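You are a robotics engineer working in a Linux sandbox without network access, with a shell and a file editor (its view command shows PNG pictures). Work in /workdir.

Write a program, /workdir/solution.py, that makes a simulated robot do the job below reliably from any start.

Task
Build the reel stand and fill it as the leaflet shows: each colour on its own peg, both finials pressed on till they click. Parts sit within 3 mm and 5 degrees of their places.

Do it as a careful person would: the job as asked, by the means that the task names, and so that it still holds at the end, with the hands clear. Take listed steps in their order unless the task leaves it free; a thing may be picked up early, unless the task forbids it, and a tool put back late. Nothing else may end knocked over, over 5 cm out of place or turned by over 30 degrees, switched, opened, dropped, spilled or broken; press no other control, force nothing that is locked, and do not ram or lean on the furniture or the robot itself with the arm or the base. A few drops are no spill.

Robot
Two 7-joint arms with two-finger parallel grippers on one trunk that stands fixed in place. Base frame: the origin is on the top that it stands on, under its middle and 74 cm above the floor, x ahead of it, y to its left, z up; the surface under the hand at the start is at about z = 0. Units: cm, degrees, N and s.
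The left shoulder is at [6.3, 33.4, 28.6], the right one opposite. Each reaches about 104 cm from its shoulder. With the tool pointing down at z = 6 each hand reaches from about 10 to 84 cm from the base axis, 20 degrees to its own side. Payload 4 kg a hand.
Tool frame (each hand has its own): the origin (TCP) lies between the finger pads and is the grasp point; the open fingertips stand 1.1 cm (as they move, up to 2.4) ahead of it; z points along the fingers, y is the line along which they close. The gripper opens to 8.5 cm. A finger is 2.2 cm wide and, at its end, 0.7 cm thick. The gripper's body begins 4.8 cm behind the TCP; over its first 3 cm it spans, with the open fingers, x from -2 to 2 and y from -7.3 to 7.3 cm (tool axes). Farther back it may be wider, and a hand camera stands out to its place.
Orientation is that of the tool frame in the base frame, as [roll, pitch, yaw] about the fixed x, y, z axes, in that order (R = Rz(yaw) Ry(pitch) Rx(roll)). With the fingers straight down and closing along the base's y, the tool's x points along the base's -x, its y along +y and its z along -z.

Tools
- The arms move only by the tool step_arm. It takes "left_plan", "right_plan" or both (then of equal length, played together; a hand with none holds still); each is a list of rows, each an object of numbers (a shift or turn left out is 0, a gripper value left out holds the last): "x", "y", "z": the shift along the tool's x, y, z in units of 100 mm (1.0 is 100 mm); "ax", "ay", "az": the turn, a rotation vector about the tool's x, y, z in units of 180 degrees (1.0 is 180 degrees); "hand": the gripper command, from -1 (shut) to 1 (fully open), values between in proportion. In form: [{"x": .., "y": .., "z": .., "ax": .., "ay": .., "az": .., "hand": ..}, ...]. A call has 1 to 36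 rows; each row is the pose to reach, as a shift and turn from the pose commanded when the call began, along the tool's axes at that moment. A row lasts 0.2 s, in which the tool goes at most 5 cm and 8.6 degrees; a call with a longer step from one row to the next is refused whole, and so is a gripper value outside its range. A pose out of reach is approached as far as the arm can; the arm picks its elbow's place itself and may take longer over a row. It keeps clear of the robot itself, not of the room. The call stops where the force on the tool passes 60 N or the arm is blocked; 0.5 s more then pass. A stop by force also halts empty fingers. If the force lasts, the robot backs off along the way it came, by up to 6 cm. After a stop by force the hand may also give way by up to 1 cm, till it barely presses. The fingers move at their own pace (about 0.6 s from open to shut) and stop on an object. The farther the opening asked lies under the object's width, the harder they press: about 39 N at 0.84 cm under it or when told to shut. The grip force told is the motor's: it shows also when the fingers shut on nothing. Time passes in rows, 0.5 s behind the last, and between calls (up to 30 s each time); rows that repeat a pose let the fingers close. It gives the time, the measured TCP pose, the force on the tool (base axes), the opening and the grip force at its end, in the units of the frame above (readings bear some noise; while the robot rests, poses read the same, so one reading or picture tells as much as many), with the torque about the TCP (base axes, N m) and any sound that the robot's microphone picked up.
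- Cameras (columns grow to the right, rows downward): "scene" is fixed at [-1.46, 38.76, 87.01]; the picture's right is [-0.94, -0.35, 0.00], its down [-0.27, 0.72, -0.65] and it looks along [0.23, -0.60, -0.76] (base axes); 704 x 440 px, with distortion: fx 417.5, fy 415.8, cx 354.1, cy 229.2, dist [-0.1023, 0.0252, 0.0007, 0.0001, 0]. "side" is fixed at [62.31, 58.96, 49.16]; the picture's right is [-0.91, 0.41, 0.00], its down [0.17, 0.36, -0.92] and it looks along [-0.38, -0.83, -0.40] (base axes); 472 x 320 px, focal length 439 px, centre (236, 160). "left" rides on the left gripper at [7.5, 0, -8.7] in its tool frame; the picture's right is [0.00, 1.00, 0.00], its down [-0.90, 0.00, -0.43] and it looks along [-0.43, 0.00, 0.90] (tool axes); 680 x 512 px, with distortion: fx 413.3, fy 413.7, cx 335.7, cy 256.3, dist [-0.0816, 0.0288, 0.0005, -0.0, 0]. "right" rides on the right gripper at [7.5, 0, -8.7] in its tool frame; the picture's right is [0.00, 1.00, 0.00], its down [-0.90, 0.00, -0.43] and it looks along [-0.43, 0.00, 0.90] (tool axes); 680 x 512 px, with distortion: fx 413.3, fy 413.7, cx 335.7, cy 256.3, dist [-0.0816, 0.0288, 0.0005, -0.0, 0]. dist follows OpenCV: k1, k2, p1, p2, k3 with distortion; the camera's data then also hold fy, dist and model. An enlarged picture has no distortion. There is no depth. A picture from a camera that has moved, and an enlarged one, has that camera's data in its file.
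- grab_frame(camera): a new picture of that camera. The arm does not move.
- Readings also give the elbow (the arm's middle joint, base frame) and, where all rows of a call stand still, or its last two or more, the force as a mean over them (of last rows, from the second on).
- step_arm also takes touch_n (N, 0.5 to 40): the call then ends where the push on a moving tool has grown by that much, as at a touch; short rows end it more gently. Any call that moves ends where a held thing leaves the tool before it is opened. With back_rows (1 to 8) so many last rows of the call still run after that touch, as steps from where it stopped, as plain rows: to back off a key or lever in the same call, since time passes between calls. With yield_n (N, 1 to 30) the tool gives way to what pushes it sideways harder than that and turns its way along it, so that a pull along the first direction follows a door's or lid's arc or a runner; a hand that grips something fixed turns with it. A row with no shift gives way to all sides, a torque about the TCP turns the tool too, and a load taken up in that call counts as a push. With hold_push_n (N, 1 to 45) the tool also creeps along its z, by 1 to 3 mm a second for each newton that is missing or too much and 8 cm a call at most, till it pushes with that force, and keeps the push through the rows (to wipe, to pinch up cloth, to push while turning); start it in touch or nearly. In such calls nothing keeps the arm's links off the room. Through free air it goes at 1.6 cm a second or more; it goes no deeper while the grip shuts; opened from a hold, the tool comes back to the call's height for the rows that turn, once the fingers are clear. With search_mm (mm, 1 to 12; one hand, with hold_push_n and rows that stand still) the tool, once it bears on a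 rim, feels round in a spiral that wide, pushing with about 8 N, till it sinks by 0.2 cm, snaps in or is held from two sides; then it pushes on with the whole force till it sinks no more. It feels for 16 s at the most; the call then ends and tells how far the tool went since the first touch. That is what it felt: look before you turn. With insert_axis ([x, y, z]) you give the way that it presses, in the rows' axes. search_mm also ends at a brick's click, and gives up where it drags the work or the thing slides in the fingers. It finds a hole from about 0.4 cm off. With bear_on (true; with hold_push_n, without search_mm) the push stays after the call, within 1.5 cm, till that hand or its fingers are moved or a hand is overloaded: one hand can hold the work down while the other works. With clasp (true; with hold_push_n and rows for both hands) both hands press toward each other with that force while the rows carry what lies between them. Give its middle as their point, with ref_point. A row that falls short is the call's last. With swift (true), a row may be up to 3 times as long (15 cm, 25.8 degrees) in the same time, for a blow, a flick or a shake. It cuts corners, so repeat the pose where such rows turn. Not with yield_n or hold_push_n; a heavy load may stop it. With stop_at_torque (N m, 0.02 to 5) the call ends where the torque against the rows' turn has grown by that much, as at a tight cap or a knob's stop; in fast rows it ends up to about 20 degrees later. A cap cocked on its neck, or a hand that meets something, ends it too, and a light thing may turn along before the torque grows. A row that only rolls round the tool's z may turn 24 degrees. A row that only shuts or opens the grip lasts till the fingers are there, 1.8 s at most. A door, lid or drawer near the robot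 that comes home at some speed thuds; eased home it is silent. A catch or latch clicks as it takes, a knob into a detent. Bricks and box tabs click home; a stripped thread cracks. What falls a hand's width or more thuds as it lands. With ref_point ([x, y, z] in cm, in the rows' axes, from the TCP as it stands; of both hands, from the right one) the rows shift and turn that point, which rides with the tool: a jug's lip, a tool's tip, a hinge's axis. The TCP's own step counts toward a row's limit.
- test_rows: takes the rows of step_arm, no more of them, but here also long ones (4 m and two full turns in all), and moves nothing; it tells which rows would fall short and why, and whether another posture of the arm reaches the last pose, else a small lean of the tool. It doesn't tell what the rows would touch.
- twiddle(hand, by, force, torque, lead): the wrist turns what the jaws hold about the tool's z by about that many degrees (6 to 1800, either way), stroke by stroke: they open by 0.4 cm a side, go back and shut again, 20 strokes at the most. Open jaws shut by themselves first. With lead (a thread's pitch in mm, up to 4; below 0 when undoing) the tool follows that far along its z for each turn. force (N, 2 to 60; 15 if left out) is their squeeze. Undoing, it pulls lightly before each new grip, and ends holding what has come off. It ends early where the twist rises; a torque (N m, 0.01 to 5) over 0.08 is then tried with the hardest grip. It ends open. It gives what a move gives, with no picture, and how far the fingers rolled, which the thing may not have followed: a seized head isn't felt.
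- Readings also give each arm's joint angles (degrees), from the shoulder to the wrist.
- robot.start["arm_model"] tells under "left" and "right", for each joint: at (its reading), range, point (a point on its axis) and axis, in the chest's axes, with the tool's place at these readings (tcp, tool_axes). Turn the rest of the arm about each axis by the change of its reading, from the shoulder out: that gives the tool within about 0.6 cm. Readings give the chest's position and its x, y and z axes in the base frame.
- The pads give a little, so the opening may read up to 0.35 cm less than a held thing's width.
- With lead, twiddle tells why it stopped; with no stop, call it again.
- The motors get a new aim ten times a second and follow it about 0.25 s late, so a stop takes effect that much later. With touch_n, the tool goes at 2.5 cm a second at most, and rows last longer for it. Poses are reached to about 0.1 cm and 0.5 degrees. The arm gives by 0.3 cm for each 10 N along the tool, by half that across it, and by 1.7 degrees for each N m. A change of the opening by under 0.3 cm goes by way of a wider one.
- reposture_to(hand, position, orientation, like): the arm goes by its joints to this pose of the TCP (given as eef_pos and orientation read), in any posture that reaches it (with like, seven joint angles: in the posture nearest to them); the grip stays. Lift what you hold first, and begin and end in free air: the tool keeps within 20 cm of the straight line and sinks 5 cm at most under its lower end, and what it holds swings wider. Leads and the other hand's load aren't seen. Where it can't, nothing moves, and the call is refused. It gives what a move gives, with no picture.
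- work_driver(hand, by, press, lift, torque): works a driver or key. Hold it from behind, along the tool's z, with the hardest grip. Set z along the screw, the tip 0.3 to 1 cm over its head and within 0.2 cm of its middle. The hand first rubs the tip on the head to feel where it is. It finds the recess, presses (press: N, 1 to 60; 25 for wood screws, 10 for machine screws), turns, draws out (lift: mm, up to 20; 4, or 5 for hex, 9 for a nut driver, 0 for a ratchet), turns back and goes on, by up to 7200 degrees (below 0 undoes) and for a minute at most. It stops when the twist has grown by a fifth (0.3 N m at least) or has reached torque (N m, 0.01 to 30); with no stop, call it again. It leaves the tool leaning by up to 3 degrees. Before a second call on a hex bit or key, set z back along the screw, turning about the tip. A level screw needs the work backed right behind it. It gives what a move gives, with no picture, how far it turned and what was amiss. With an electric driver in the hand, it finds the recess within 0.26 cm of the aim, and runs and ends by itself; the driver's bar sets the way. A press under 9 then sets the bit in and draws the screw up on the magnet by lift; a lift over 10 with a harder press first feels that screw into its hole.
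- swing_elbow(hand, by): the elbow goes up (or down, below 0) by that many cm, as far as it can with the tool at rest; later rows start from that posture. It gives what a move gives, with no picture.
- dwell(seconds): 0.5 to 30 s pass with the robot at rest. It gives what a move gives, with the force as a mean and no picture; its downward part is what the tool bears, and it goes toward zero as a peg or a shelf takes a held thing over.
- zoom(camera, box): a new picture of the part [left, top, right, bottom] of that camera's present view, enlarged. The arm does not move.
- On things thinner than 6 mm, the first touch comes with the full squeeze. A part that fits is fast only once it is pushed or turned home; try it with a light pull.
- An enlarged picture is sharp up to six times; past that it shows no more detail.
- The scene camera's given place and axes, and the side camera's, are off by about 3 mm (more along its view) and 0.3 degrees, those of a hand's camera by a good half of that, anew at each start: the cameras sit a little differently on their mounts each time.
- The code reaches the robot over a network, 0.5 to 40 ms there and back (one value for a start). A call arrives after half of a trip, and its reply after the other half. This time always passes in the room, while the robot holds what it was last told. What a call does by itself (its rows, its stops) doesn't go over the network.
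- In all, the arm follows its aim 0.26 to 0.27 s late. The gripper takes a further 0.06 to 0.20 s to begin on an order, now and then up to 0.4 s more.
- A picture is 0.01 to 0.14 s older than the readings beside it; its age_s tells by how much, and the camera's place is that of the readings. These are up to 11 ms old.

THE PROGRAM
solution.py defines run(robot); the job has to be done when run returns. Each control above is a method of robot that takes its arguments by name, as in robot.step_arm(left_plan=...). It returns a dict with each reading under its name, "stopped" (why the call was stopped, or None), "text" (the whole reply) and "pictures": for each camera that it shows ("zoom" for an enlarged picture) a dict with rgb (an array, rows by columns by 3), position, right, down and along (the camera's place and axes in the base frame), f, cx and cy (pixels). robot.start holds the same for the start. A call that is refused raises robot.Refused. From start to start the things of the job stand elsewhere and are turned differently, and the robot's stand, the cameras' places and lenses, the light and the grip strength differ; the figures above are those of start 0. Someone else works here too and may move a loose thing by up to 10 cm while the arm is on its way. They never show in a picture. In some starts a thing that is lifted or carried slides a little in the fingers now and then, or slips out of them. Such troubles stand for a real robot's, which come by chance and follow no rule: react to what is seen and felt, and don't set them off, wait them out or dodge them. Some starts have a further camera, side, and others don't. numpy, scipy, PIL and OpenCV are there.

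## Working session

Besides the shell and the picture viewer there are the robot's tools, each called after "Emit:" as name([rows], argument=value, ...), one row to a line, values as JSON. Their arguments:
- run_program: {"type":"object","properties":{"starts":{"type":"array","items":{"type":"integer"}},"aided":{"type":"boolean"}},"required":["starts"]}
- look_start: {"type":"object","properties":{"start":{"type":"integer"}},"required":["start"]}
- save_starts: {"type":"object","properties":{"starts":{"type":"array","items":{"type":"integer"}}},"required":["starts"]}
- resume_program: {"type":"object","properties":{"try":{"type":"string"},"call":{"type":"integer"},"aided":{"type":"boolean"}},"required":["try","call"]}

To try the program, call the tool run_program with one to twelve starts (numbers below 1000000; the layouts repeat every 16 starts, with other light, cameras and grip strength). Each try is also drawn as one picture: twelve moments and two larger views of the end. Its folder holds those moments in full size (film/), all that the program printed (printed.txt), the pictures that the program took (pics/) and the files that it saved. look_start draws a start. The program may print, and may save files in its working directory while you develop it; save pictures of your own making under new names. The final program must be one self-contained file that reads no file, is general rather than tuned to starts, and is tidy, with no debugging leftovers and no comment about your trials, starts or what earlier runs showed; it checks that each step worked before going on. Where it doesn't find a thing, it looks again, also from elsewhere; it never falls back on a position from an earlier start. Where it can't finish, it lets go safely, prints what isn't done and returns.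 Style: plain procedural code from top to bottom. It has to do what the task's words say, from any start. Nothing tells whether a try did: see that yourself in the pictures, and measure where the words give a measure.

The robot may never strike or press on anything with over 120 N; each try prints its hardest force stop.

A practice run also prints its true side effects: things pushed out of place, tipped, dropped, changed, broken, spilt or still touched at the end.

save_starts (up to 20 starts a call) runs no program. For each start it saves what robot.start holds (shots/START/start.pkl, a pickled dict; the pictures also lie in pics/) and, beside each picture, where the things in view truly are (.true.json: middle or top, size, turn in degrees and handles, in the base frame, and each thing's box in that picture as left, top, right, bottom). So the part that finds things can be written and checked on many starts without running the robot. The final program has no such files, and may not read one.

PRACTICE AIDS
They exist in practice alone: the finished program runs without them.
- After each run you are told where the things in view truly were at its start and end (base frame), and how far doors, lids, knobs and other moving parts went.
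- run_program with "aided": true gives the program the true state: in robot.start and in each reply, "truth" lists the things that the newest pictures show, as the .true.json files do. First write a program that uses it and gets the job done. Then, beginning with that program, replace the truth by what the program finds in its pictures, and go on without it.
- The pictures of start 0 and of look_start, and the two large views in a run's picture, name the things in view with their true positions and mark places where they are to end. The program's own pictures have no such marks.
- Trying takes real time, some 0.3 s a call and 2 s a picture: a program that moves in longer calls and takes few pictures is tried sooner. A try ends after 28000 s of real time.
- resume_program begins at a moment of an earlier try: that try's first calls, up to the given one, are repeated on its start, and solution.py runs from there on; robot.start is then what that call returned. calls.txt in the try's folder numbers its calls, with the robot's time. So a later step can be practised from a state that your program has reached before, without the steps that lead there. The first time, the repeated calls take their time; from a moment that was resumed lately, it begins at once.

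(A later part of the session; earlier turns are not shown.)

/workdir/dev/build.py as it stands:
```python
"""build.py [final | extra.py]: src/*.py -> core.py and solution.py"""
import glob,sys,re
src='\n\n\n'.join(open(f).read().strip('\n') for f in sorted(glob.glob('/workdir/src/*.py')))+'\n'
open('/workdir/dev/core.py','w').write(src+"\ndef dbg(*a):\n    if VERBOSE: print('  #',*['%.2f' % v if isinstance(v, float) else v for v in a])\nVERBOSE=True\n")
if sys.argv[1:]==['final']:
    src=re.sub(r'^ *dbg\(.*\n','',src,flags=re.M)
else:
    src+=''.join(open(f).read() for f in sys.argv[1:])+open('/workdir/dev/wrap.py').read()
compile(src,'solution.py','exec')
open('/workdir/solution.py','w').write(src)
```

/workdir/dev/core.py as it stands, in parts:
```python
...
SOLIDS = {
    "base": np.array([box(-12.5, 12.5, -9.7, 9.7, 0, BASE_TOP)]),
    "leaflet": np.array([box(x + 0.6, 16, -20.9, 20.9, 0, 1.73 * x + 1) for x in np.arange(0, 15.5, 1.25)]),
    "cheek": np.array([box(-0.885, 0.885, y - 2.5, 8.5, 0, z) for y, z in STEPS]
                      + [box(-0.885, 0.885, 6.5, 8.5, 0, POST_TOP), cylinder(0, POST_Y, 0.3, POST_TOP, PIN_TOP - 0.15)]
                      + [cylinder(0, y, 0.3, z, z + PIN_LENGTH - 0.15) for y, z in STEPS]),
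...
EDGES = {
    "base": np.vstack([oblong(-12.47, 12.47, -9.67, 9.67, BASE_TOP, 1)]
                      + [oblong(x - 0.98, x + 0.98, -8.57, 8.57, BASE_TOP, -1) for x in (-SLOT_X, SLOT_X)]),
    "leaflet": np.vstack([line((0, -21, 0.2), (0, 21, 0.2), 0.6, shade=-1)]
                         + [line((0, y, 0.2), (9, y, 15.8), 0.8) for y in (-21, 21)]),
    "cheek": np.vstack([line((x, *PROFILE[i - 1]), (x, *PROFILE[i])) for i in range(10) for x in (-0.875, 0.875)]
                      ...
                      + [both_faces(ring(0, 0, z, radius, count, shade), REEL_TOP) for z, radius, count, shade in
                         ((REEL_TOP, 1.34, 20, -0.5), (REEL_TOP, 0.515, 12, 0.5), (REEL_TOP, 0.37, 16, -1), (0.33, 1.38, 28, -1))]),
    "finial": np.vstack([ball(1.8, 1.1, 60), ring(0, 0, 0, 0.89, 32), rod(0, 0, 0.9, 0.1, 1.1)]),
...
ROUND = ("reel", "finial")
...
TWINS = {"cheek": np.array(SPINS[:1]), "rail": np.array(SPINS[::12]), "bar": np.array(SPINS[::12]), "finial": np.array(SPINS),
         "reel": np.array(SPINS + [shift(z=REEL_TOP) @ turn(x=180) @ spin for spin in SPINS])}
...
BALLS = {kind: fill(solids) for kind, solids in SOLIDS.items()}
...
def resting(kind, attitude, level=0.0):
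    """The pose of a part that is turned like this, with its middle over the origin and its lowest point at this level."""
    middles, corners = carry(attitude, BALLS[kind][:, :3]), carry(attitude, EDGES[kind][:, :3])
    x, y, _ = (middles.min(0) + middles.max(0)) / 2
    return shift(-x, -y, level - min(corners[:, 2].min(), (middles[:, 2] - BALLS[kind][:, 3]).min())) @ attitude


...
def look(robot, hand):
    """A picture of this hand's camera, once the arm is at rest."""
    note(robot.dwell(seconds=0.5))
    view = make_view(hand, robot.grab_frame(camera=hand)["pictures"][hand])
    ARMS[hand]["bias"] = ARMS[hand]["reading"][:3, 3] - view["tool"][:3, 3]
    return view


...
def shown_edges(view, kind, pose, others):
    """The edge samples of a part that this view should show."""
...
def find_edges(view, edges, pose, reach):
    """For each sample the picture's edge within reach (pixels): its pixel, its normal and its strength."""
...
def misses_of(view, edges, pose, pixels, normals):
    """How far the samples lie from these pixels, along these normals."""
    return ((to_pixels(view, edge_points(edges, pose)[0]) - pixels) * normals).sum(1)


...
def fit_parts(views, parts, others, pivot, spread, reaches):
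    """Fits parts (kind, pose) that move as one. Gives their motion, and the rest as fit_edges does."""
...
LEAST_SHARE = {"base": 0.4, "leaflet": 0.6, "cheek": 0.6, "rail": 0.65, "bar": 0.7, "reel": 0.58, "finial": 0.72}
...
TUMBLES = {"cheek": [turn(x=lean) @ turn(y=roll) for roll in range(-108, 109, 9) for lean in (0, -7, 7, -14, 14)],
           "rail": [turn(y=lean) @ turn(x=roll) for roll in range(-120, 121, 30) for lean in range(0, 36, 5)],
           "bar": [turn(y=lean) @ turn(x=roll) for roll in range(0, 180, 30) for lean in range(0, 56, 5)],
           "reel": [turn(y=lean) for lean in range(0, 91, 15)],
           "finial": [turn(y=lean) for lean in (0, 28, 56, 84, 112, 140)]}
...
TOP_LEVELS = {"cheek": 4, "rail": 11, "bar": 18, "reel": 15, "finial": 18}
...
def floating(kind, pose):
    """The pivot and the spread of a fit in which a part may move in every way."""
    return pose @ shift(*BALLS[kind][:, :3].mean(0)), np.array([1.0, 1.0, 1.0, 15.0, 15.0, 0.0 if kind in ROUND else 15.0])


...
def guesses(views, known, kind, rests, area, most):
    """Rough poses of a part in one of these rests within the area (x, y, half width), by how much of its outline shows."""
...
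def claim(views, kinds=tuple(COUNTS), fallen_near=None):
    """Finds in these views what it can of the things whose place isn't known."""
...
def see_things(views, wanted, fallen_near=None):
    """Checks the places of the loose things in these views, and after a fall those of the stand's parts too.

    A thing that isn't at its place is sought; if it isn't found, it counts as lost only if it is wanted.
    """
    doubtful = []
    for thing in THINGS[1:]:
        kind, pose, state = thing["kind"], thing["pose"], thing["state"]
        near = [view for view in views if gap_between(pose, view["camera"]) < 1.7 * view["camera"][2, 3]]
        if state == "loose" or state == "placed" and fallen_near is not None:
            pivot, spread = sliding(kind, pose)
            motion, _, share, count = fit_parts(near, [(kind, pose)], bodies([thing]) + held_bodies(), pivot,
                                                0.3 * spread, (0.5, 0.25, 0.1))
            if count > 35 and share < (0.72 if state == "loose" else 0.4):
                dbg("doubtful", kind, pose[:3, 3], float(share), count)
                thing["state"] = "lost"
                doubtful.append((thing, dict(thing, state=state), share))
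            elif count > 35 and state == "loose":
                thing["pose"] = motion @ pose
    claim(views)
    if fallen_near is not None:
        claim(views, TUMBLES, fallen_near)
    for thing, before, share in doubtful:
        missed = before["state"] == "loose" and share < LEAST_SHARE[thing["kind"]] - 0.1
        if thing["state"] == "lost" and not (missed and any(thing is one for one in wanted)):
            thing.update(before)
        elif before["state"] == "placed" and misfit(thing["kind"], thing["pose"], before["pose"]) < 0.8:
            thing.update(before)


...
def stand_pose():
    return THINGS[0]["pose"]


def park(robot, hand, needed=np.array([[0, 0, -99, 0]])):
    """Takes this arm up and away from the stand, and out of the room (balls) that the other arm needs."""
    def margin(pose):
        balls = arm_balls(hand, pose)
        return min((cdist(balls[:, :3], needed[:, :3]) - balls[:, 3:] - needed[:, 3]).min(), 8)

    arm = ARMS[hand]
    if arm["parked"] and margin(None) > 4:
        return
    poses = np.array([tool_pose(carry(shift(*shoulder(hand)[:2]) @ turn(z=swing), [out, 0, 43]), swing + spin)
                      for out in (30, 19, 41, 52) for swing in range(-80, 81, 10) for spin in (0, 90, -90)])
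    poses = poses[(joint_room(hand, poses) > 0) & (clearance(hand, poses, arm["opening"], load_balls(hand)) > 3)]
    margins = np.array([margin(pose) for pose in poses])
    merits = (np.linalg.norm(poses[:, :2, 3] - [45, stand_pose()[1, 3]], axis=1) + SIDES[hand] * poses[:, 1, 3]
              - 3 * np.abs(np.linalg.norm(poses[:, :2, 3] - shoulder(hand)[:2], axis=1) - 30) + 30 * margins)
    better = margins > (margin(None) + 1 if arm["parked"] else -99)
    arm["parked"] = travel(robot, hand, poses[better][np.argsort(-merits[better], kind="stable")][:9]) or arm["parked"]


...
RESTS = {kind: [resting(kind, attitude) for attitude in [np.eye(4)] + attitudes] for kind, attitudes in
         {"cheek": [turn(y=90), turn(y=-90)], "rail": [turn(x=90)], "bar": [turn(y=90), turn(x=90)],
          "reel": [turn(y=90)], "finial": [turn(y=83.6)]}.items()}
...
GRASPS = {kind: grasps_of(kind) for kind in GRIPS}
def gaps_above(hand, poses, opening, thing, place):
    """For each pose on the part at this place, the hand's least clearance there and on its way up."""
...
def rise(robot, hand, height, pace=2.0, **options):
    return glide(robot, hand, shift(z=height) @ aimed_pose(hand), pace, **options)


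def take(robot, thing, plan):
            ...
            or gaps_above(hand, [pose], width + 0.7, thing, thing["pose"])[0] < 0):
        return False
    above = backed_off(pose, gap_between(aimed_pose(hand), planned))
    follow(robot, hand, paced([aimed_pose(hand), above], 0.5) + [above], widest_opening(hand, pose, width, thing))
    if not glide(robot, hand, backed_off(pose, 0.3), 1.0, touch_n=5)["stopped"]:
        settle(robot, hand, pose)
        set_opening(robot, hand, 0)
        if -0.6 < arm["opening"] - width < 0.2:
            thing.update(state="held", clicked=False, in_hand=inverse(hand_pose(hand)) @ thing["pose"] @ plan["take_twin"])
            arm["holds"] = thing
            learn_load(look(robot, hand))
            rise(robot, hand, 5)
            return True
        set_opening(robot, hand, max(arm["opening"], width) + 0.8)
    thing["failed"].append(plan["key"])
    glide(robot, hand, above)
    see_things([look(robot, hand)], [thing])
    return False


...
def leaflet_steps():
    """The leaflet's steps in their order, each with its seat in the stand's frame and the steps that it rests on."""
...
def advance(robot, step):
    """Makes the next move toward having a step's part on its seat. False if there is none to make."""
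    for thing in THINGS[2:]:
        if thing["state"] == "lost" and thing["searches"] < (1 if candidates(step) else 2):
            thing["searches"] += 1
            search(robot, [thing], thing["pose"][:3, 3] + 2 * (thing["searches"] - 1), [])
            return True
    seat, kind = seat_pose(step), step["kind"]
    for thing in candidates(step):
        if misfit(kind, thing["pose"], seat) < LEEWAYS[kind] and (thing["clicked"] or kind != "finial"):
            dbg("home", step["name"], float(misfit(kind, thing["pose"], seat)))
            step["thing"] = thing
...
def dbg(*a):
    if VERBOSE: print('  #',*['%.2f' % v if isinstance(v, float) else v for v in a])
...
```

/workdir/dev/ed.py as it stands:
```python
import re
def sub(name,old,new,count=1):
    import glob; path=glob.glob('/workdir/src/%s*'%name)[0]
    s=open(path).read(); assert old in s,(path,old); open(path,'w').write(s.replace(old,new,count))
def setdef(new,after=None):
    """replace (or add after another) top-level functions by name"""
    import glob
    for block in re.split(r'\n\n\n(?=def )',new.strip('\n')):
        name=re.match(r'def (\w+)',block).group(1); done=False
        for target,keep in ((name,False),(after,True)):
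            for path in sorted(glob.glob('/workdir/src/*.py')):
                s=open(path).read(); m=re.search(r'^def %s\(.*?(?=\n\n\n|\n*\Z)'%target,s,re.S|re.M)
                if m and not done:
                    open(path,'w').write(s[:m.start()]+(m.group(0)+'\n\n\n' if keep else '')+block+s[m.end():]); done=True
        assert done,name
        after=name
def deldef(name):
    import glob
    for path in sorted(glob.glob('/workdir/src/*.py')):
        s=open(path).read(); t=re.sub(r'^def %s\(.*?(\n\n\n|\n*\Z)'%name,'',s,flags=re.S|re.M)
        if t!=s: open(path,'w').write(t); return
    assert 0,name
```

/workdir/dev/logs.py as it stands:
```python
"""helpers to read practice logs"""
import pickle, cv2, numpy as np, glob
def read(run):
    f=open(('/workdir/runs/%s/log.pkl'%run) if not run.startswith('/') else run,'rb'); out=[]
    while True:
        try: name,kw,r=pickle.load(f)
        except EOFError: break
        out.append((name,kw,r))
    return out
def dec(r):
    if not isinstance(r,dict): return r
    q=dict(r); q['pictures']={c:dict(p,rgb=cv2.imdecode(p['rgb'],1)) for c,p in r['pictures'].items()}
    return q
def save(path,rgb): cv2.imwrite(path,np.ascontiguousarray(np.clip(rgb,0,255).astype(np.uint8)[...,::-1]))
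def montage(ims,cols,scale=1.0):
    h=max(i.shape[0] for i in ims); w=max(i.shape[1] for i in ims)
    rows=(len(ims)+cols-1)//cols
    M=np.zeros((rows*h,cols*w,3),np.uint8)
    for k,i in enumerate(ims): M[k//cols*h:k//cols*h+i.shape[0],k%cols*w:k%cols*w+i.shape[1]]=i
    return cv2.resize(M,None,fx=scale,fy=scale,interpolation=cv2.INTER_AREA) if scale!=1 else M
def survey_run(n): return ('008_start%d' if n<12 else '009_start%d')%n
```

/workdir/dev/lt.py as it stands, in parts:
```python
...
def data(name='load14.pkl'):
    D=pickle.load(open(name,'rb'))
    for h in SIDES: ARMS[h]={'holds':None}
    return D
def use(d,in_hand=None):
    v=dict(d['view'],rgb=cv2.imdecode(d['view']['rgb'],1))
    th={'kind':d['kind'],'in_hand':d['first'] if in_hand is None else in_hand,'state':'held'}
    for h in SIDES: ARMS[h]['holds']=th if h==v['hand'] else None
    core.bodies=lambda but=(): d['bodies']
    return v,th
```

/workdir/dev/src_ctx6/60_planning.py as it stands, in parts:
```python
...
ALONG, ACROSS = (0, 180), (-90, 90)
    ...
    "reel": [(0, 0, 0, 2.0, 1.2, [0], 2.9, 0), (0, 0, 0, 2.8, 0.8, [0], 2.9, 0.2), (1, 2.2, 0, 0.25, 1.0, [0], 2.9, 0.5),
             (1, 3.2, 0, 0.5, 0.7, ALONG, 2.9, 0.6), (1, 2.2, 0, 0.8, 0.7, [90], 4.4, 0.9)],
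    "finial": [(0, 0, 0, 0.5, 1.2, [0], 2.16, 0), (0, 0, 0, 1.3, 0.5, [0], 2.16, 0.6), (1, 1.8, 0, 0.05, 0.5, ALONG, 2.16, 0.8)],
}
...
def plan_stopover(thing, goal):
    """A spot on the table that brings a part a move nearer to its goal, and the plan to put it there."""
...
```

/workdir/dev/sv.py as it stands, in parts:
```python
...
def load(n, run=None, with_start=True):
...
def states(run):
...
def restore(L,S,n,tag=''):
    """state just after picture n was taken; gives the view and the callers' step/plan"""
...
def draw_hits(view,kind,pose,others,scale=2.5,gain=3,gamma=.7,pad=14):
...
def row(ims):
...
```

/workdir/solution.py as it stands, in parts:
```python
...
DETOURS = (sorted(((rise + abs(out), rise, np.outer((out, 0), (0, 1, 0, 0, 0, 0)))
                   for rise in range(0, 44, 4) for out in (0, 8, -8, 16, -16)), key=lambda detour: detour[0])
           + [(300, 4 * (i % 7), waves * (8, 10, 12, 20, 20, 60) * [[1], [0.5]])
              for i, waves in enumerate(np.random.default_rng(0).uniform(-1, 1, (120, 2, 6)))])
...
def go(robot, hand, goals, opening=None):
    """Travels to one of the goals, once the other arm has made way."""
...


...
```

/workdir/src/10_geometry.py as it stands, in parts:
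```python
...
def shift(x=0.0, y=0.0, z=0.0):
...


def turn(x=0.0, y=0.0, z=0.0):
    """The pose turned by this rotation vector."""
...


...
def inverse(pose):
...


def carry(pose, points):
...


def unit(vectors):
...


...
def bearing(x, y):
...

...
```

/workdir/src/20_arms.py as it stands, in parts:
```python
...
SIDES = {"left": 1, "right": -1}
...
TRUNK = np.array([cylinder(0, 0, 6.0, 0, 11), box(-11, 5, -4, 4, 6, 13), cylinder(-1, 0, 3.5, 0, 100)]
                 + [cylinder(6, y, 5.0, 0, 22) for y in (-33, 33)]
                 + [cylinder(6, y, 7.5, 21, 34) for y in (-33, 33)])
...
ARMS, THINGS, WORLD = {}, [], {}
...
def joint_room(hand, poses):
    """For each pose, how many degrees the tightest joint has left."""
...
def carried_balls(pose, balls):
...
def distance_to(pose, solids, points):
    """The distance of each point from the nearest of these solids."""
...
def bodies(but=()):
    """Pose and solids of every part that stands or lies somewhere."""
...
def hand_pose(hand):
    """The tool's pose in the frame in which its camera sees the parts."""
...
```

```bash
cd /workdir/dev && cat lt.py && cat > t45.py <<'EOF'
from lt import *
D=data('load15.pkl')
def cross_share(v,kind,pose,others):
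    pose=fit_parts([v],[(kind,pose)],others,v['camera'],(0.03,0.03,0,0,0,0.1),(0.12,0.08,0.05))[0]@pose
    e=shown_edges(v,kind,pose,others); local=inverse(v['camera'])@pose
    e=e[np.abs(e[:,3:6]@pose[:3,:3].T@unit(np.cross(v['tool'][:3,1],[0,0,1.])))<0.9]
    if len(e)<1: return 0,0
    px,nn,st=find_edges(v,e,local,2.0)
    return np.mean(st>0.6),len(e)
for kind in ('cheek','rail','bar','reel','finial'):
    out=[]
    for d in D:
        if d['kind']!=kind or d['n']!=d['group']: continue
        v,th=use(d); pose=v['tool']@th['in_hand']; al=unit(np.cross(v['tool'][:3,1],[0,0,1.]))
        f=lambda p: cross_share(v,kind,p,d['bodies'])
        s,n=f(pose); r=[f(shift(*x*al)@pose)[0] for x in ((-10,-7,-4.6,-3,-1,1,3,4.6,7,10) if kind not in ROUND else (-.8,-.5,.5,.8))]
        out.append((s,'%s:%d%s %.2f(%d)/%.2f,%.2f'%(d['run'][9:],d['n'],'' if pose[2,2]>.999 and pose[2,3]<.3 else 'F',s,n,np.median(r),max(r))))
    print(kind,[o[1] for o in sorted(out)][:10 if kind in ROUND else 20])
EOF
python3 t45.py
```

```text
from sv import *
core.VERBOSE=False
def data(name='load14.pkl'):
    D=pickle.load(open(name,'rb'))
    for h in SIDES: ARMS[h]={'holds':None}
    return D
def use(d,in_hand=None):
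    v=dict(d['view'],rgb=cv2.imdecode(d['view']['rgb'],1))
    th={'kind':d['kind'],'in_hand':d['first'] if in_hand is None else in_hand,'state':'held'}
    for h in SIDES: ARMS[h]['holds']=th if h==v['hand'] else None
    core.bodies=lambda but=(): d['bodies']
    return v,th
cheek ['6:97 0.89(99)/0.19,0.38', '11:111 0.92(99)/0.23,0.33', '6:141 0.92(102)/0.19,0.38', '11:385 0.93(54)/0.16,0.30', '11:292F 0.93(71)/0.08,0.32', '5:144 0.93(59)/0.22,0.34', '11:165F 0.94(54)/0.19,0.34', '12:144 0.94(54)/0.22,0.35', '9:121 0.94(54)/0.19,0.30', '9:244 0.94(54)/0.15,0.24', '12:109 0.95(59)/0.21,0.28', '6:183 0.95(104)/0.20,0.38', '8:152 0.96(54)/0.20,0.34', '5:109 0.97(58)/0.21,0.29', '11:326 0.98(54)/0.17,0.31', '8:112 1.00(54)/0.20,0.34', '8:219 1.00(54)/0.18,0.32', '9:169 1.00(54)/0.16,0.26']
rail ['5:182 0.33(95)/0.18,0.91', '11:516 0.73(81)/0.13,0.48', '12:499 0.84(83)/0.26,0.63', '5:428F 0.85(95)/0.32,0.62', '5:455 0.87(93)/0.37,0.84', '11:438 0.87(94)/0.38,0.70', '6:305 0.88(65)/0.21,0.71', '5:529 0.89(265)/0.00,0.06', '5:353F 0.89(277)/0.05,0.25', '12:180 0.89(83)/0.24,0.66', '5:491 0.89(94)/0.40,0.74', '12:395F 0.89(95)/0.38,0.50', '5:383 0.91(95)/0.32,0.84', '12:566 0.91(97)/0.36,0.88', '5:314F 0.92(95)/0.41,0.52', '12:473 0.92(97)/0.36,0.88', '12:358F 0.93(134)/0.16,0.24', '8:287 0.94(95)/0.38,0.89', '9:318 0.95(92)/0.44,0.77', '9:356 0.95(92)/0.45,0.77']
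bar ['5:1422F 0.69(32)/0.32,0.67', '11:209 0.69(36)/0.06,0.15', '11:1197 0.81(53)/0.09,0.23', '5:1457F 0.83(71)/0.02,0.43', '5:1302 0.86(35)/0.06,0.17', '9:902 0.91(53)/0.02,0.34', '5:1487 0.92(53)/0.03,0.21', '6:990F 0.96(53)/0.03,0.19', '6:1015 1.00(53)/0.04,0.23', '6:1092 1.00(53)/0.08,0.30', '6:917 1.00(53)/0.03,0.15']
reel ['5:1142 0.44(88)/0.06,0.16', '9:663 0.65(111)/0.21,0.25', '5:839F 0.67(108)/0.16,0.38', '11:1043 0.72(107)/0.27,0.31', '8:762 0.73(113)/0.28,0.30', '6:780 0.77(107)/0.24,0.28', '12:750F 0.82(33)/0.52,0.84', '11:893 0.83(108)/0.74,0.81', '12:776F 0.83(108)/0.69,0.89', '11:932 0.90(117)/0.42,0.80']
finial ['6:1236F 0.23(47)/0.47,0.57', '6:1267F 0.54(46)/0.43,0.77', '9:999 0.69(54)/0.10,0.23', '9:935 0.82(51)/0.16,0.19', '11:1235 0.91(54)/0.17,0.31', '6:1329 0.92(49)/0.22,0.41', '6:1379 0.93(55)/0.14,0.27', '5:1560 0.93(56)/0.28,0.43', '6:1296 0.93(57)/0.25,0.39', '5:1522 0.93(59)/0.19,0.24']
```

```bash
cd /workdir/dev && cat > e2.py <<'EOF'
from ed import *
sub('50','for swing in range(-80, 81, 10) for spin','for swing in SIDES[hand] * np.arange(-30, 81, 10) for spin')
setdef('''
def learn_load(view, thing):
    """Fits a part that has just been gripped, and notes just where its edges show, to tell later if it has slid.

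    False if it isn't where it should be along the fingers' faces.
    """
    kind, others = thing["kind"], bodies([thing])
    pose = view["tool"] @ thing["in_hand"]
    pose = fit_parts([view], [(kind, pose)], others, view["camera"], (0.03, 0.03, 0, 0, 0, 0.1), (0.12, 0.08, 0.05))[0] @ pose
    edges, local = shown_edges(view, kind, pose, others), inverse(view["camera"]) @ pose
    thing.update(in_hand=inverse(view["tool"]) @ pose, edges=edges)
    if not len(edges):
        return False
    pixels, normals, strength = find_edges(view, edges, local, 2.0)
    miss, wider = (misses_of(view, edges + bulge * np.eye(8)[6], local, pixels, normals) for bulge in (0, 0.1))
    edges[:, 6] -= 0.1 * miss / (wider - miss)
    thing["edges"] = edges[strength > 0.6]
    telling = np.abs(edges[:, 3:6] @ pose[:3, :3].T @ unit(np.cross(view["tool"][:3, 1], [0, 0, 1]))) < 0.9
    dbg("gripped", kind, float((strength[telling] > 0.6).sum() / max(1, telling.sum())), telling.sum())
    return (strength[telling] > 0.6).sum() > 0.5 * telling.sum()


def may_rest(known, kind, pose, slack):
    """Whether a part at this pose bears on this kit's end of the table or on known bodies, and goes through none."""
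    balls = carried_balls(pose, BALLS[kind])
    distances = np.min([balls[:, 2]] + [distance_to(*body, balls[:, :3]) for body in known + [(np.eye(4), TRUNK)]], 0)
    return pose[1, 3] < WORLD["left_end"] + 13 and distances.min() > -slack and (distances - balls[:, 3]).min() < 2.3 * slack


def best_fits(views, known, kind, poses, freedom, wanted, least_merit=0.0):
    """Fits a part from each of these rough poses, and gives the best fits that leave each other room."""
    fits, found = [], []
    for pose in poses:
        motion, doubt, share, count = fit_parts(views, [(kind, pose)], known, *freedom(kind, pose), (0.6, 0.3, 0.15))
        if share > LEAST_SHARE[kind] and count > 35 and doubt[:3].max() < 0.2:
            fits.append((share * count / (count + 0.2 * len(EDGES[kind])), motion @ pose))
    for merit, pose in sorted(fits, key=lambda fit: -fit[0]):
        if len(found) < wanted and merit > least_merit and may_rest(known + found, kind, pose, 0.35):
            dbg("found", kind, pose[:3, 3], pose[2, :3], float(merit))
            found.append((pose, SOLIDS[kind]))
    return [pose for pose, _ in found]


def find_fallen(views, kind, lost, near):
    """Where views from several sides show these lost things near this point, however they lie and on whatever.

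    A poor fit counts only once a whole search has brought no better one.
    """
    known, poses = bodies() + WORLD["walls"], [thing["pose"] for thing in lost]
    poses += guesses(views, known, kind, [np.eye(4)], (*near[:2], 40), 6)
    for levels in ([0], np.arange(1.6, TOP_LEVELS[kind], 1.6)):
        rests = [resting(kind, attitude, level) for attitude in TUMBLES[kind] for level in levels]
        poses += guesses(views, known, kind, rests, (*near[:2], 24), 30)
    poses = best_fits(views, known, kind, poses, floating, len(lost),
                      LEAST_SHARE[kind] * all(thing["searches"] < 2 for thing in lost))
    return [shift(*pose[:2, 3]) @ turn(z=bearing(*pose[:2, 0]))
            if np.abs(carry(pose, EDGES[kind][:, :3])[:, 2] - EDGES[kind][:, 2]).max() < 0.5 else pose for pose in poses]
''')
sub('40','''    claim(views)
    if fallen_near is not None:
        claim(views, TUMBLES, fallen_near)
''','''    claim(views, TUMBLES, fallen_near)
''')
sub('40','''    for thing in THINGS[1:]:
        kind, pose, state''','''    for thing in THINGS[2:]:
        kind, pose, state''')
sub('70','''            thing.update(state="held", clicked=False, in_hand=inverse(hand_pose(hand)) @ thing["pose"] @ plan["take_twin"])
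            arm["holds"] = thing
            learn_load(look(robot, hand))
            rise(robot, hand, 5)
            return True
''','''            thing.update(clicked=False, in_hand=inverse(hand_pose(hand)) @ thing["pose"] @ plan["take_twin"])
            if learn_load(look(robot, hand), thing) or len(thing["failed"]) > 1:
                thing["state"], arm["holds"] = "held", thing
                rise(robot, hand, 5)
                return True
''')
EOF
python3 e2.py && python3 build.py && grep -n "found reel \[53.21" -B60 ../runs/015_start8/trace.txt | grep -E "grab_frame|DROP|found|doubt" ; grep -n "found finial \[ 1.31" -B60 ../runs/015_start9/trace.txt | grep -E "grab_frame|DROP|found|doubt";  grep -n "found reel \[17.99" -B60 ../runs/015_start12/trace.txt | grep -E "grab_frame|DROP|found|doubt"
```

```text
967-756 take/look/call grab_frame l
973-762 take/look/call grab_frame l
980-   # DROP reel [33.57 10.94 21.04]
992-780 look_over/look/call grab_frame l
1000-788 look_over/look/call grab_frame l
1018-806 look_over/look/call grab_frame r
1020-   # doubtful leaflet [50.42 11.93  0.  ] 0.57 229
1021:   # found reel [53.21 20.55  1.63] [-0.97  0.02  0.23] 0.53
1194-929 take/look/call grab_frame l
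1200-935 take/look/call grab_frame l
1203-   # DROP finial [ 18.18 -20.82   5.05]
1224-958 look_over/look/call grab_frame r
1244-978 look_over/look/call grab_frame l
1251-985 look_over/look/call grab_frame l
1253:   # found finial [ 1.31 -4.4   0.  ] [0. 0. 1.] 0.54
1217-981 lower_home/look/call grab_frame l
1223-985 advance/look/call grab_frame l
1236-995 take/look/call grab_frame l
1242-1001 take/look/call grab_frame l
1247-   # DROP reel [25.94  0.66 17.02]
1259-1017 look_over/look/call grab_frame l
1267-1025 look_over/look/call grab_frame l
1273-1031 look_over/look/call grab_frame l
1275-   # doubtful leaflet [43.3  20.38  0.  ] 0.53 247
1276-   # found leaflet [43.46 20.96  0.  ] [0. 0. 1.] 0.70
1277:   # found reel [17.99  1.04  6.27] [-1.   -0.   -0.01] 0.56
```

```bash
cd /workdir/dev && cat > t46.py <<'EOF'
"""replays the fallen finder: run call,call,call [x,y,z]"""
from sv import *
import sys
run=sys.argv[1]; L,S=read(run),states(run); calls=[int(c) for c in sys.argv[2].split(',')]
V=[restore(L,S,n)[0] for n in calls]
lost=[t for t in THINGS if t['state']=='lost']; print([(t['kind'],t['pose'][:3,3],t['searches']) for t in lost]); kind=lost[0]['kind']
near=lost[0]['pose'][:3,3].copy(); known=bodies()+WORLD['walls']
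t=time.time(); see_things(V,THINGS[2:],near); print('%.0f s'%(time.time()-t))
if len(sys.argv)>3:
    p=np.array([float(c) for c in sys.argv[3].split(',')])
    fits=[(fit_parts(V,[(kind,g)],known,*floating(kind,g),(0.6,0.3,0.15)),g) for g in [shift(p[0]+dx,p[1]+dy,p[2])@turn(z=a)@RESTS[kind][1] for a in range(0,360,20) for dx in (-.7,0,.7) for dy in (-.7,0,.7)]]
    best=max(fits,key=lambda f:f[0][2]*f[0][3]/(f[0][3]+50)); P=best[0][0]@best[1]; print('best',P[:3,3],P[:3,2],best[0][1:],may_rest(known,kind,P,.35))
else: P=lost[0]['pose']
save('/workdir/view/p.png',row([draw_hits(v,kind,P,known,6,1,pad=10) for v in V if len(shown_edges(v,kind,P,known))]))
EOF
python3 t46.py 015_start9 958,978,985; python3 t46.py 015_start8 780,788,806 47,16.8,0
```

```text
[('finial', array([ 19.93, -12.24,   9.49]), 1)]
  # found finial [ 26.97 -13.79   0.9 ] [-0.99  0.01  0.13] 0.84
14 s
[('reel', array([30.45, 15.64, 21.07]), 1)]
26 s
best [47.17 18.97  1.38] [-0.11 -0.99  0.01] (array([0.02, 0.01, 0.01, 0.34, 0.55, 0.  ]), np.float32(0.613411), 435) True
```

View /workdir/view/p.png

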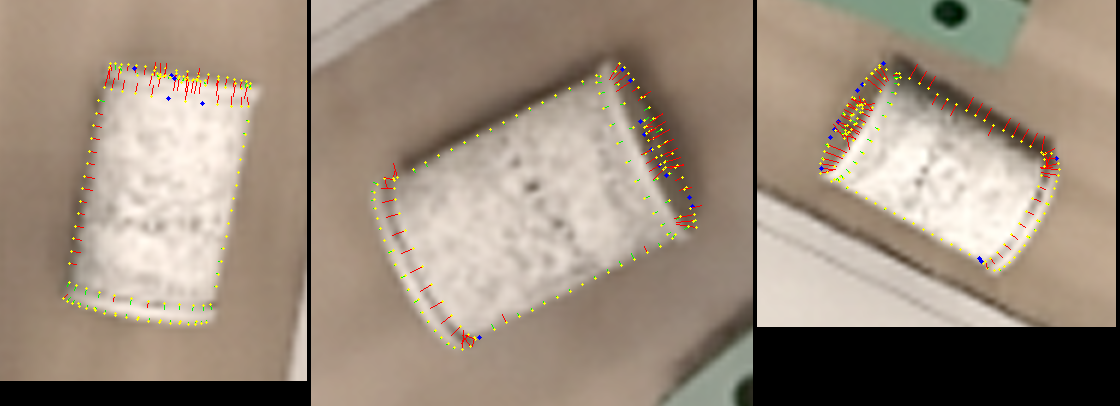

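```bash
cd /workdir/dev && cat > e3.py <<'EOF'
from ed import *
setdef('''
def facing(edges, eye):
    """The edge samples for this eye, given in the part's frame.

    Rounded outlines face it and are flatter on top; the marks on a face that it sees edge-on are left out.
    """
    below = (edges[:, 6] != 0) & (edges[:, 5] == 0) & (edges[:, 2] > eye[2])
    edges = np.where(below[:, None], edges * [1, 1, 1, -1, -1, -1, 1, 1], edges)
    edges[:, 6] *= 1 - 0.28 * np.maximum(unit(np.cross(edges[:, :3] - eye, edges[:, 3:6]))[:, 2] - 0.5, 0)
    marks = (edges[:, 6] == 0) & (edges[:, 7] != 0) & (np.hypot(edges[:, 0], edges[:, 1]) < 1.36)
    return edges[~marks | (np.abs(unit(edges[:, :3] - eye)[:, 2]) > 0.35)]
''')
EOF
python3 e3.py && python3 build.py && cat > t47.py <<'EOF'
"""true and false merits of the fallen finder over all search triples"""
from sv import *
import sys,re
out=[]
core.dbg=lambda *a: out.append('%s %.2f'%(a[2].round(0),a[4])) if a[0]=='found' else None
for run in sys.argv[1:]:
    L,S=read(run),states(run); lines=open('/workdir/runs/%s/trace.txt'%run).read().split('\n'); begun=False; trip=[]; T=[]
    for l in lines:
        begun|='STEP' in l
        if 'grab_frame' in l:
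            trip=trip+[int(l.split()[0])] if 'look_over' in l and begun else []
            if len(trip)==3: T.append(trip); trip=[]
    for calls in T:
        V=[restore(L,S,n)[0] for n in calls]; lost=[t for t in THINGS if t['state']=='lost']
        if lost and lost[0]['kind'] not in ROUND: continue
        near=lost[0]['pose'][:3,3] if lost else stand_pose()[:3,3]; s=''
        for kind in ROUND:
            out.clear(); find_fallen(V,kind,[{'pose':shift(-50,0,0),'searches':2}]*2,near); s+=' | %s%s: '%(kind,'*' if lost and lost[0]['kind']==kind else '')+', '.join(out)
        print(run,calls[0],s,flush=True)
EOF
(python3 t47.py 015_start5 015_start11 015_start9 015_start8 014_start1 014_start3 > /tmp/a.txt 2>&1 &  python3 t47.py 015_start12 015_start6 014_start2 014_start7 > /tmp/b.txt 2>&1; wait); cat /tmp/a.txt /tmp/b.txt
```

```text
015_start5 798  | reel*: [ 42. -36.   2.] 0.64 | finial: 
015_start5 1597  | reel:  | finial: 
015_start11 765  | reel*: [ 54. -33.   0.] 0.84 | finial: [ 47. -25.   1.] 0.63
015_start11 1317  | reel:  | finial: 
015_start9 745  | reel*: [ 31. -10.   1.] 0.65 | finial: 
015_start9 958  | reel:  | finial*: [ 27. -14.   1.] 0.84
015_start8 780  | reel*: [47. 19.  1.] 0.51 | finial: 
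014_start1 947  | reel:  | finial: 
014_start3 379  | reel*: [ 45. -41.   0.] 0.83 | finial: 
014_start3 989  | reel:  | finial: 
015_start12 721  | reel*: [36. 12.  2.] 0.69 | finial: [36. 10.  2.] 0.69, [36.  9. -0.] 0.67
015_start12 1017  | reel*: [22.  3.  6.] 0.51 | finial: [18.  2.  5.] 0.70, [20.  2.  8.] 0.69
015_start6 524  | reel*: [ 47. -54.   1.] 0.63 | finial: 
015_start6 629  | reel*: [ 34. -76.   0.] 0.85 | finial: [ 42. -63.  -0.] 0.66, [ 56. -61.   6.] 0.64
015_start6 1151  | reel:  | finial*: [ 40. -63.   1.] 0.86
015_start6 1208  | reel:  | finial*: [ 42. -59.   3.] 0.83
015_start6 1345  | reel:  | finial*: [ 32. -47.   0.] 0.88, [ 55. -23.   3.] 0.70
015_start6 1429  | reel:  | finial: 
014_start2 1001  | reel:  | finial*: [40. -2. 17.] 0.80
014_start2 1076  | reel:  | finial*: [48. 11.  1.] 0.70
014_start2 1124  | reel:  | finial*: [48. 11.  1.] 0.86
014_start7 817  | reel:  | finial: [ 32. -48.   1.] 0.54
```

```bash
cd /workdir/dev && python3 - <<'EOF'
s=open('t47.py').read()
s=s.replace("        for kind in ROUND:\n","        for kind,sh in (('reel',-1),('reel',-.5)):\n            E=EDGES['reel']; m=(np.abs(np.abs(E[:,2]-2.2)-1.87)<.01)&(E[:,6]==0); E[m,7]=np.sign(E[m,7])*-sh; LEAST_SHARE['reel']=.42\n")
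open('t48.py','w').write(s)
EOF
(python3 t48.py 015_start5 015_start11 015_start9 015_start8 014_start1 014_start3 > /tmp/a.txt 2>&1 &  python3 t48.py 015_start12 015_start6 014_start2 014_start7 > /tmp/b.txt 2>&1; wait); cat /tmp/a.txt /tmp/b.txt
```

```text
015_start5 798  | reel*: [ 42. -36.   2.] 0.64 | reel*: [ 42. -36.   2.] 0.69, [ 46. -39.   3.] 0.43
015_start5 1597  | reel:  | reel: [55. 16.  8.] 0.40, [54. 15.  5.] 0.40
015_start11 765  | reel*: [ 54. -33.   0.] 0.84, [ 50. -13.   0.] 0.40 | reel*: [ 54. -33.   0.] 0.84, [ 50. -17.   2.] 0.46
015_start11 1317  | reel: [50.  8.  4.] 0.46, [52.  8.  6.] 0.38 | reel: [50.  8.  4.] 0.55, [49.  7.  6.] 0.44
015_start9 745  | reel*: [ 31. -10.   1.] 0.65, [ 31. -10.   2.] 0.39 | reel*: [ 31. -14.   1.] 0.72, [ 31. -10.   2.] 0.48
015_start9 958  | reel:  | reel: [21. -1. 10.] 0.42, [32. -3. 12.] 0.41
015_start8 780  | reel*: [47. 19.  1.] 0.51, [52. 20.  4.] 0.47 | reel*: [47. 19.  1.] 0.59, [52. 20.  4.] 0.55
014_start1 947  | reel:  | reel: [ 25. -31.  11.] 0.42, [ 23. -29.  13.] 0.42
014_start3 379  | reel*: [ 45. -41.   0.] 0.83, [ 56. -42.   3.] 0.41 | reel*: [ 45. -41.   0.] 0.84, [ 43. -39.   2.] 0.46
014_start3 989  | reel:  | reel: [53. -4.  5.] 0.41, [52.  1.  0.] 0.37
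015_start12 721  | reel*: [36. 12.  2.] 0.69, [48. 28.  8.] 0.42 | reel*: [36. 12.  2.] 0.75, [48. 28.  8.] 0.50
015_start12 1017  | reel*: [22.  3.  6.] 0.51, [45. 13. -0.] 0.40 | reel*: [22.  3.  6.] 0.63, [22.  1.  8.] 0.46
015_start6 524  | reel*: [ 47. -54.   1.] 0.63, [ 59. -45.  12.] 0.40 | reel*: [ 47. -54.   1.] 0.68, [ 59. -45.  12.] 0.43
015_start6 629  | reel*: [ 34. -76.   0.] 0.85, [ 56. -62.   6.] 0.43 | reel*: [ 34. -76.   0.] 0.86, [ 37. -76.   3.] 0.48
015_start6 1151  | reel: [ 29. -40.   9.] 0.40, [ 26. -40.  11.] 0.38 | reel: [ 29. -40.   9.] 0.44, [ 26. -40.  11.] 0.43
015_start6 1208  | reel: [ 60. -51.   9.] 0.37, [ 59. -46.  13.] 0.37 | reel: [ 60. -51.   9.] 0.46, [ 59. -44.  10.] 0.41
015_start6 1345  | reel: [ 52. -22.   6.] 0.40, [ 56. -41.   5.] 0.39 | reel: [ 52. -22.   6.] 0.44, [ 56. -41.   5.] 0.43
015_start6 1429  | reel:  | reel: [ 55. -22.   0.] 0.42, [ 30. -34.  12.] 0.40
014_start2 1001  | reel: [57. -4.  5.] 0.45, [53. -6.  5.] 0.43 | reel: [57. -4.  5.] 0.50, [53. -6.  5.] 0.50
014_start2 1076  | reel:  | reel: [34. -1. 15.] 0.41, [32.  3. 15.] 0.40
014_start2 1124  | reel: [32.  2. 11.] 0.44, [55. -1.  0.] 0.43 | reel: [32.  2. 11.] 0.50, [55. -1.  0.] 0.49
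014_start7 817  | reel: [ 55. -41.  -0.] 0.38 | reel: [ 55. -41.  -0.] 0.44
```

```bash
cd /workdir/dev && cat > e4.py <<'EOF'
from ed import *
sub('15','(0.33, 1.38, 28, -1))','(0.33, 1.38, 28, -0.5))')
setdef('''
def may_rest(known, kind, pose, slack):
    """Whether a part at this pose bears on this kit's end of the table or on known parts, and goes through nothing."""
    balls, known = carried_balls(pose, BALLS[kind]), known + [(np.eye(4), TRUNK)]
    distances = np.array([balls[:, 2]] + [distance_to(*body, balls[:, :3]) for body in known])
    bears = [True] + [solids is not SOLIDS["leaflet"] for _, solids in known]
    return (pose[1, 3] < WORLD["left_end"] + 13 and distances.min() > -slack
            and (distances[bears] - balls[:, 3]).min() < 2.3 * slack)
''')
EOF
python3 e4.py && python3 build.py && cat > t49.py <<'EOF'
from sv import *
run='015_start12'; L,S=read(run),states(run)
V=[restore(L,S,n)[0] for n in (1017,1025,1031)]
th=[t for t in THINGS if t['state']=='lost'][0]
see_things(V,THINGS[2:],th['pose'][:3,3].copy())
pickle.dump((THINGS,ARMS,WORLD,[t is th for t in THINGS].index(True)),open('/tmp/pink.pkl','wb'))
print(inverse(stand_pose())@th['pose'])
save('/workdir/view/p.png',row([draw_hits(v,'reel',th['pose'],bodies([th]),3,1,pad=45) for v in V]))
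for number,(cost,width,grasp) in enumerate(GRASPS['reel']):
    for hand in ARMS:
        poses=th['pose']@TWINS['reel']@grasp; able=(poses[:,2,2]<-.45)&(np.abs(poses[:,2,1])<.72); able[able]=joint_room(hand,poses[able])>0
        if able.any():
            g=gaps_above(hand,poses[able],width+.7,th,th['pose'])
            if g.max()>-.3: print(number,hand,round(cost,2),width,able.sum(),g.max().round(2))
EOF
python3 t49.py
```

```text
  # found reel [22.    2.81  6.25] [-1.    0.   -0.01] 0.63
[[-0.    0.94  0.33  7.78]
 [ 0.01  0.33 -0.94 -3.35]
 [-1.    0.   -0.01  6.25]
 [ 0.    0.    0.    1.  ]]
16 left 0.5 2.9 8 -0.18
16 right 0.5 2.9 13 -0.18
19 left 0.6 2.9 8 -0.18
19 right 0.6 2.9 10 -0.18
20 left 0.6 2.9 8 -0.13
20 right 0.6 2.9 12 -0.13
21 left 0.6 2.9 8 -0.13
21 right 0.6 2.9 12 -0.13
23 left 0.65 2.9 10 -0.18
23 right 0.65 2.9 11 -0.18
26 right 0.7 2.9 10 -0.24
27 left 0.7 2.9 8 -0.18
27 right 0.7 2.9 10 -0.18
28 left 0.7 2.9 8 -0.15
28 right 0.7 2.9 10 -0.15
31 left 0.75 2.9 10 -0.15
31 right 0.75 2.9 11 -0.15
32 left 0.75 2.9 10 -0.26
32 right 0.75 2.9 11 -0.26
34 right 0.8 2.9 10 -0.19
35 left 0.8 2.9 8 -0.26
37 left 0.85 2.9 10 -0.26
```

View /workdir/view/p.png

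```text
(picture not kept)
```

```bash
cd /workdir/dev && cat > e5.py <<'EOF'
from ed import *
sub('60','''             (1, 3.2, 0, 0.5, 0.7, ALONG, 2.9, 0.6), (1, 2.2, 0, 0.8, 0.7, [90], 4.4, 0.9)],''',
'''             (1, 3.2, 0, 0.5, 0.7, ALONG, 2.9, 0.6), (1, 2.2, 0, 0.8, 0.7, [90], 4.4, 0.9),
             (1, 4.1, 0, 0.5, 0.6, ALONG, 2.9, 1.1), (1, 2.2, 0, 1.9, 0.4, [90], 4.4, 1.3), (0, 0, 0, 3.5, 0.4, [0], 2.9, 1.3)],''')
sub('60','''"finial": [(0, 0, 0, 0.5, 1.2, [0], 2.16, 0), (0, 0, 0, 1.3, 0.5, [0], 2.16, 0.6), (1, 1.8, 0, 0.05, 0.5, ALONG, 2.16, 0.8)],''',
'''"finial": [(0, 0, 0, 0.5, 1.2, [0], 2.16, 0), (0, 0, 0, 1.3, 0.5, [0], 2.16, 0.6), (1, 1.8, 0, 0.05, 0.5, ALONG, 2.16, 0.8),
               (1, 2.3, 0, 0.3, 0.4, ALONG, 2.16, 1.3), (1, 1.3, 0, 0.3, 0.4, ALONG, 2.16, 1.3)],''')
EOF
grep -c "4.1, 0, 0.5" ../src/60_planning.py || python3 e5.py; python3 build.py && cat > t50.py <<'EOF'
from sv import *
T,A,W,i=pickle.load(open('/tmp/pink.pkl','rb')); THINGS[:]=T; ARMS.update(A); WORLD.update(W); th=THINGS[i]
t=time.time(); spot,plan=plan_stopover(th,stand_pose()@leaflet_steps()[12]['seat']); print(time.time()-t,spot,plan['key'],plan['merit'],GRASPS['reel'][plan['key'][1]])
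print({k:len(v) for k,v in GRASPS.items()})
EOF
python3 t50.py
```

```text
0
23.41625428199768 [[ 0.    0.    1.   19.8 ]
 [ 0.    1.    0.   -9.19]
 [-1.    0.    0.    1.43]
 [ 0.    0.    0.    1.  ]] ('left', 64) 0.8203109187056581 (1.2000000000000002, 2.9, array([[-0.21, -0.  ,  0.98, -1.72],
       [ 0.  ,  1.  ,  0.  , -0.  ],
       [-0.98,  0.  , -0.21,  4.49],
       [ 0.  ,  0.  ,  0.  ,  1.  ]]))
{'cheek': 138, 'rail': 205, 'bar': 159, 'reel': 110, 'finial': 88}
```

```bash
cd /workdir/dev
cat both.sh; time ./both.sh t5.py 2>&1 | cut -c1-200; python3 build.py; grep -c DROP ../solution.py
```

```text
#!/bin/bash
export OMP_NUM_THREADS=1 OPENBLAS_NUM_THREADS=1
python3 $1 0 1 2 3 4 5 6 7 > /tmp/a 2>&1 & python3 $1 8 9 10 11 12 13 14 15 > /tmp/b 2>&1; wait; cat /tmp/a /tmp/b
0 e0.10 [] [] 0.55 0.83 0.81 0.83 0.90 0.82 0.86 L [ 54. -25.] 1 3 W 74/102 84/82 74/82 84/82 tint 0.17 0.21 24s 339
1 e0.11 [] [] 0.45 0.79 0.83 0.86 0.94 0.80 0.86 L [ 53. -34.] -6 5 W 64/94 84/82 74/67 84/81 tint 0.22 0.18 26s 353
2 e0.16 [] [] 0.55 0.80 0.74 0.90 0.89 0.77 0.74 L [54.  6.] 0 0 W 64/99 54/81 74/68 54/84 tint 0.29 0.15 25s 353
3 e0.17 [] [] 0.69 0.75 0.81 0.81 0.92 0.84 0.83 L [51.  9.] 11 -8 W 74/96 64/81 74/74 64/82 tint 0.25 0.18 26s 353
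4 e0.18 [] [] 0.82 0.79 0.80 0.81 0.89 0.75 0.82 L [ 53. -36.] -2 3 W 74/105 94/80 74/83 94/81 tint 0.21 0.21 24s 353
5 e0.24 [] [] 0.64 0.74 0.78 0.87 0.86 0.79 0.83 L [52.  6.] 2 5 W 74/99 54/85 74/67 54/81 tint 0.15 0.16 25s 353
6 e0.11 [] [] 0.72 0.83 0.74 0.87 0.88 0.82 0.84 L [ 54. -31.] 0 1 W 74/99 88/83 74/68 88/81 tint 0.25 0.16 25s 353
7 e0.13 [] [] 0.69 0.77 0.74 0.84 0.90 0.78 0.83 L [ 53. -33.] 1 -1 W 74/99 94/82 74/71 94/80 tint 0.13 0.13 24s 353
8 e0.15 [] [] 0.71 0.84 0.80 0.89 0.90 0.79 0.83 L [50. 13.] 5 -4 W 74/105 52/78 74/78 54/80 tint 0.26 0.22 24s 356
9 e0.17 [] [] 0.57 0.78 0.75 0.86 0.91 0.78 0.81 L [54.  6.] 5 0 W 74/89 54/60 74/65 54/61 tint 0.13 0.17 27s 356
10 e0.26 [] [] 0.76 0.83 0.83 0.83 0.94 0.79 0.88 L [54. 17.] 0 0 W 64/99 44/76 74/75 44/77 tint 0.23 0.16 26s 356
11 e0.15 [] [] 0.45 0.81 0.74 0.89 0.89 0.75 0.85 L [48. -0.] 0 1 W 68/117 58/79 68/83 58/81 tint 0.25 0.18 26s 367
12 e0.18 [] [] 0.60 0.82 0.75 0.89 0.89 0.75 0.83 L [43. 20.] 9 1 W 68/108 48/79 68/90 48/80 tint 0.31 0.14 26s 367
13 e0.27 [] [] 0.62 0.82 0.78 0.89 0.92 0.78 0.84 L [54. 11.] 5 1 W 74/105 54/67 74/75 54/66 tint 0.23 0.14 26s 367
14 e0.34 [] [] 0.73 0.81 0.77 0.84 0.93 0.71 0.76 L [54.  6.] -1 0 W 62/89 52/69 74/70 54/71 tint 0.30 0.16 26s 367
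15 e0.17 [] [] 0.63 0.80 0.80 0.88 0.92 0.82 0.85 L [54. 16.] 1 0 W 64/96 44/74 74/65 44/75 tint 0.38 0.20 25s 367
0
real	3m27.043s
user	6m32.665s
sys	0m8.854s
```

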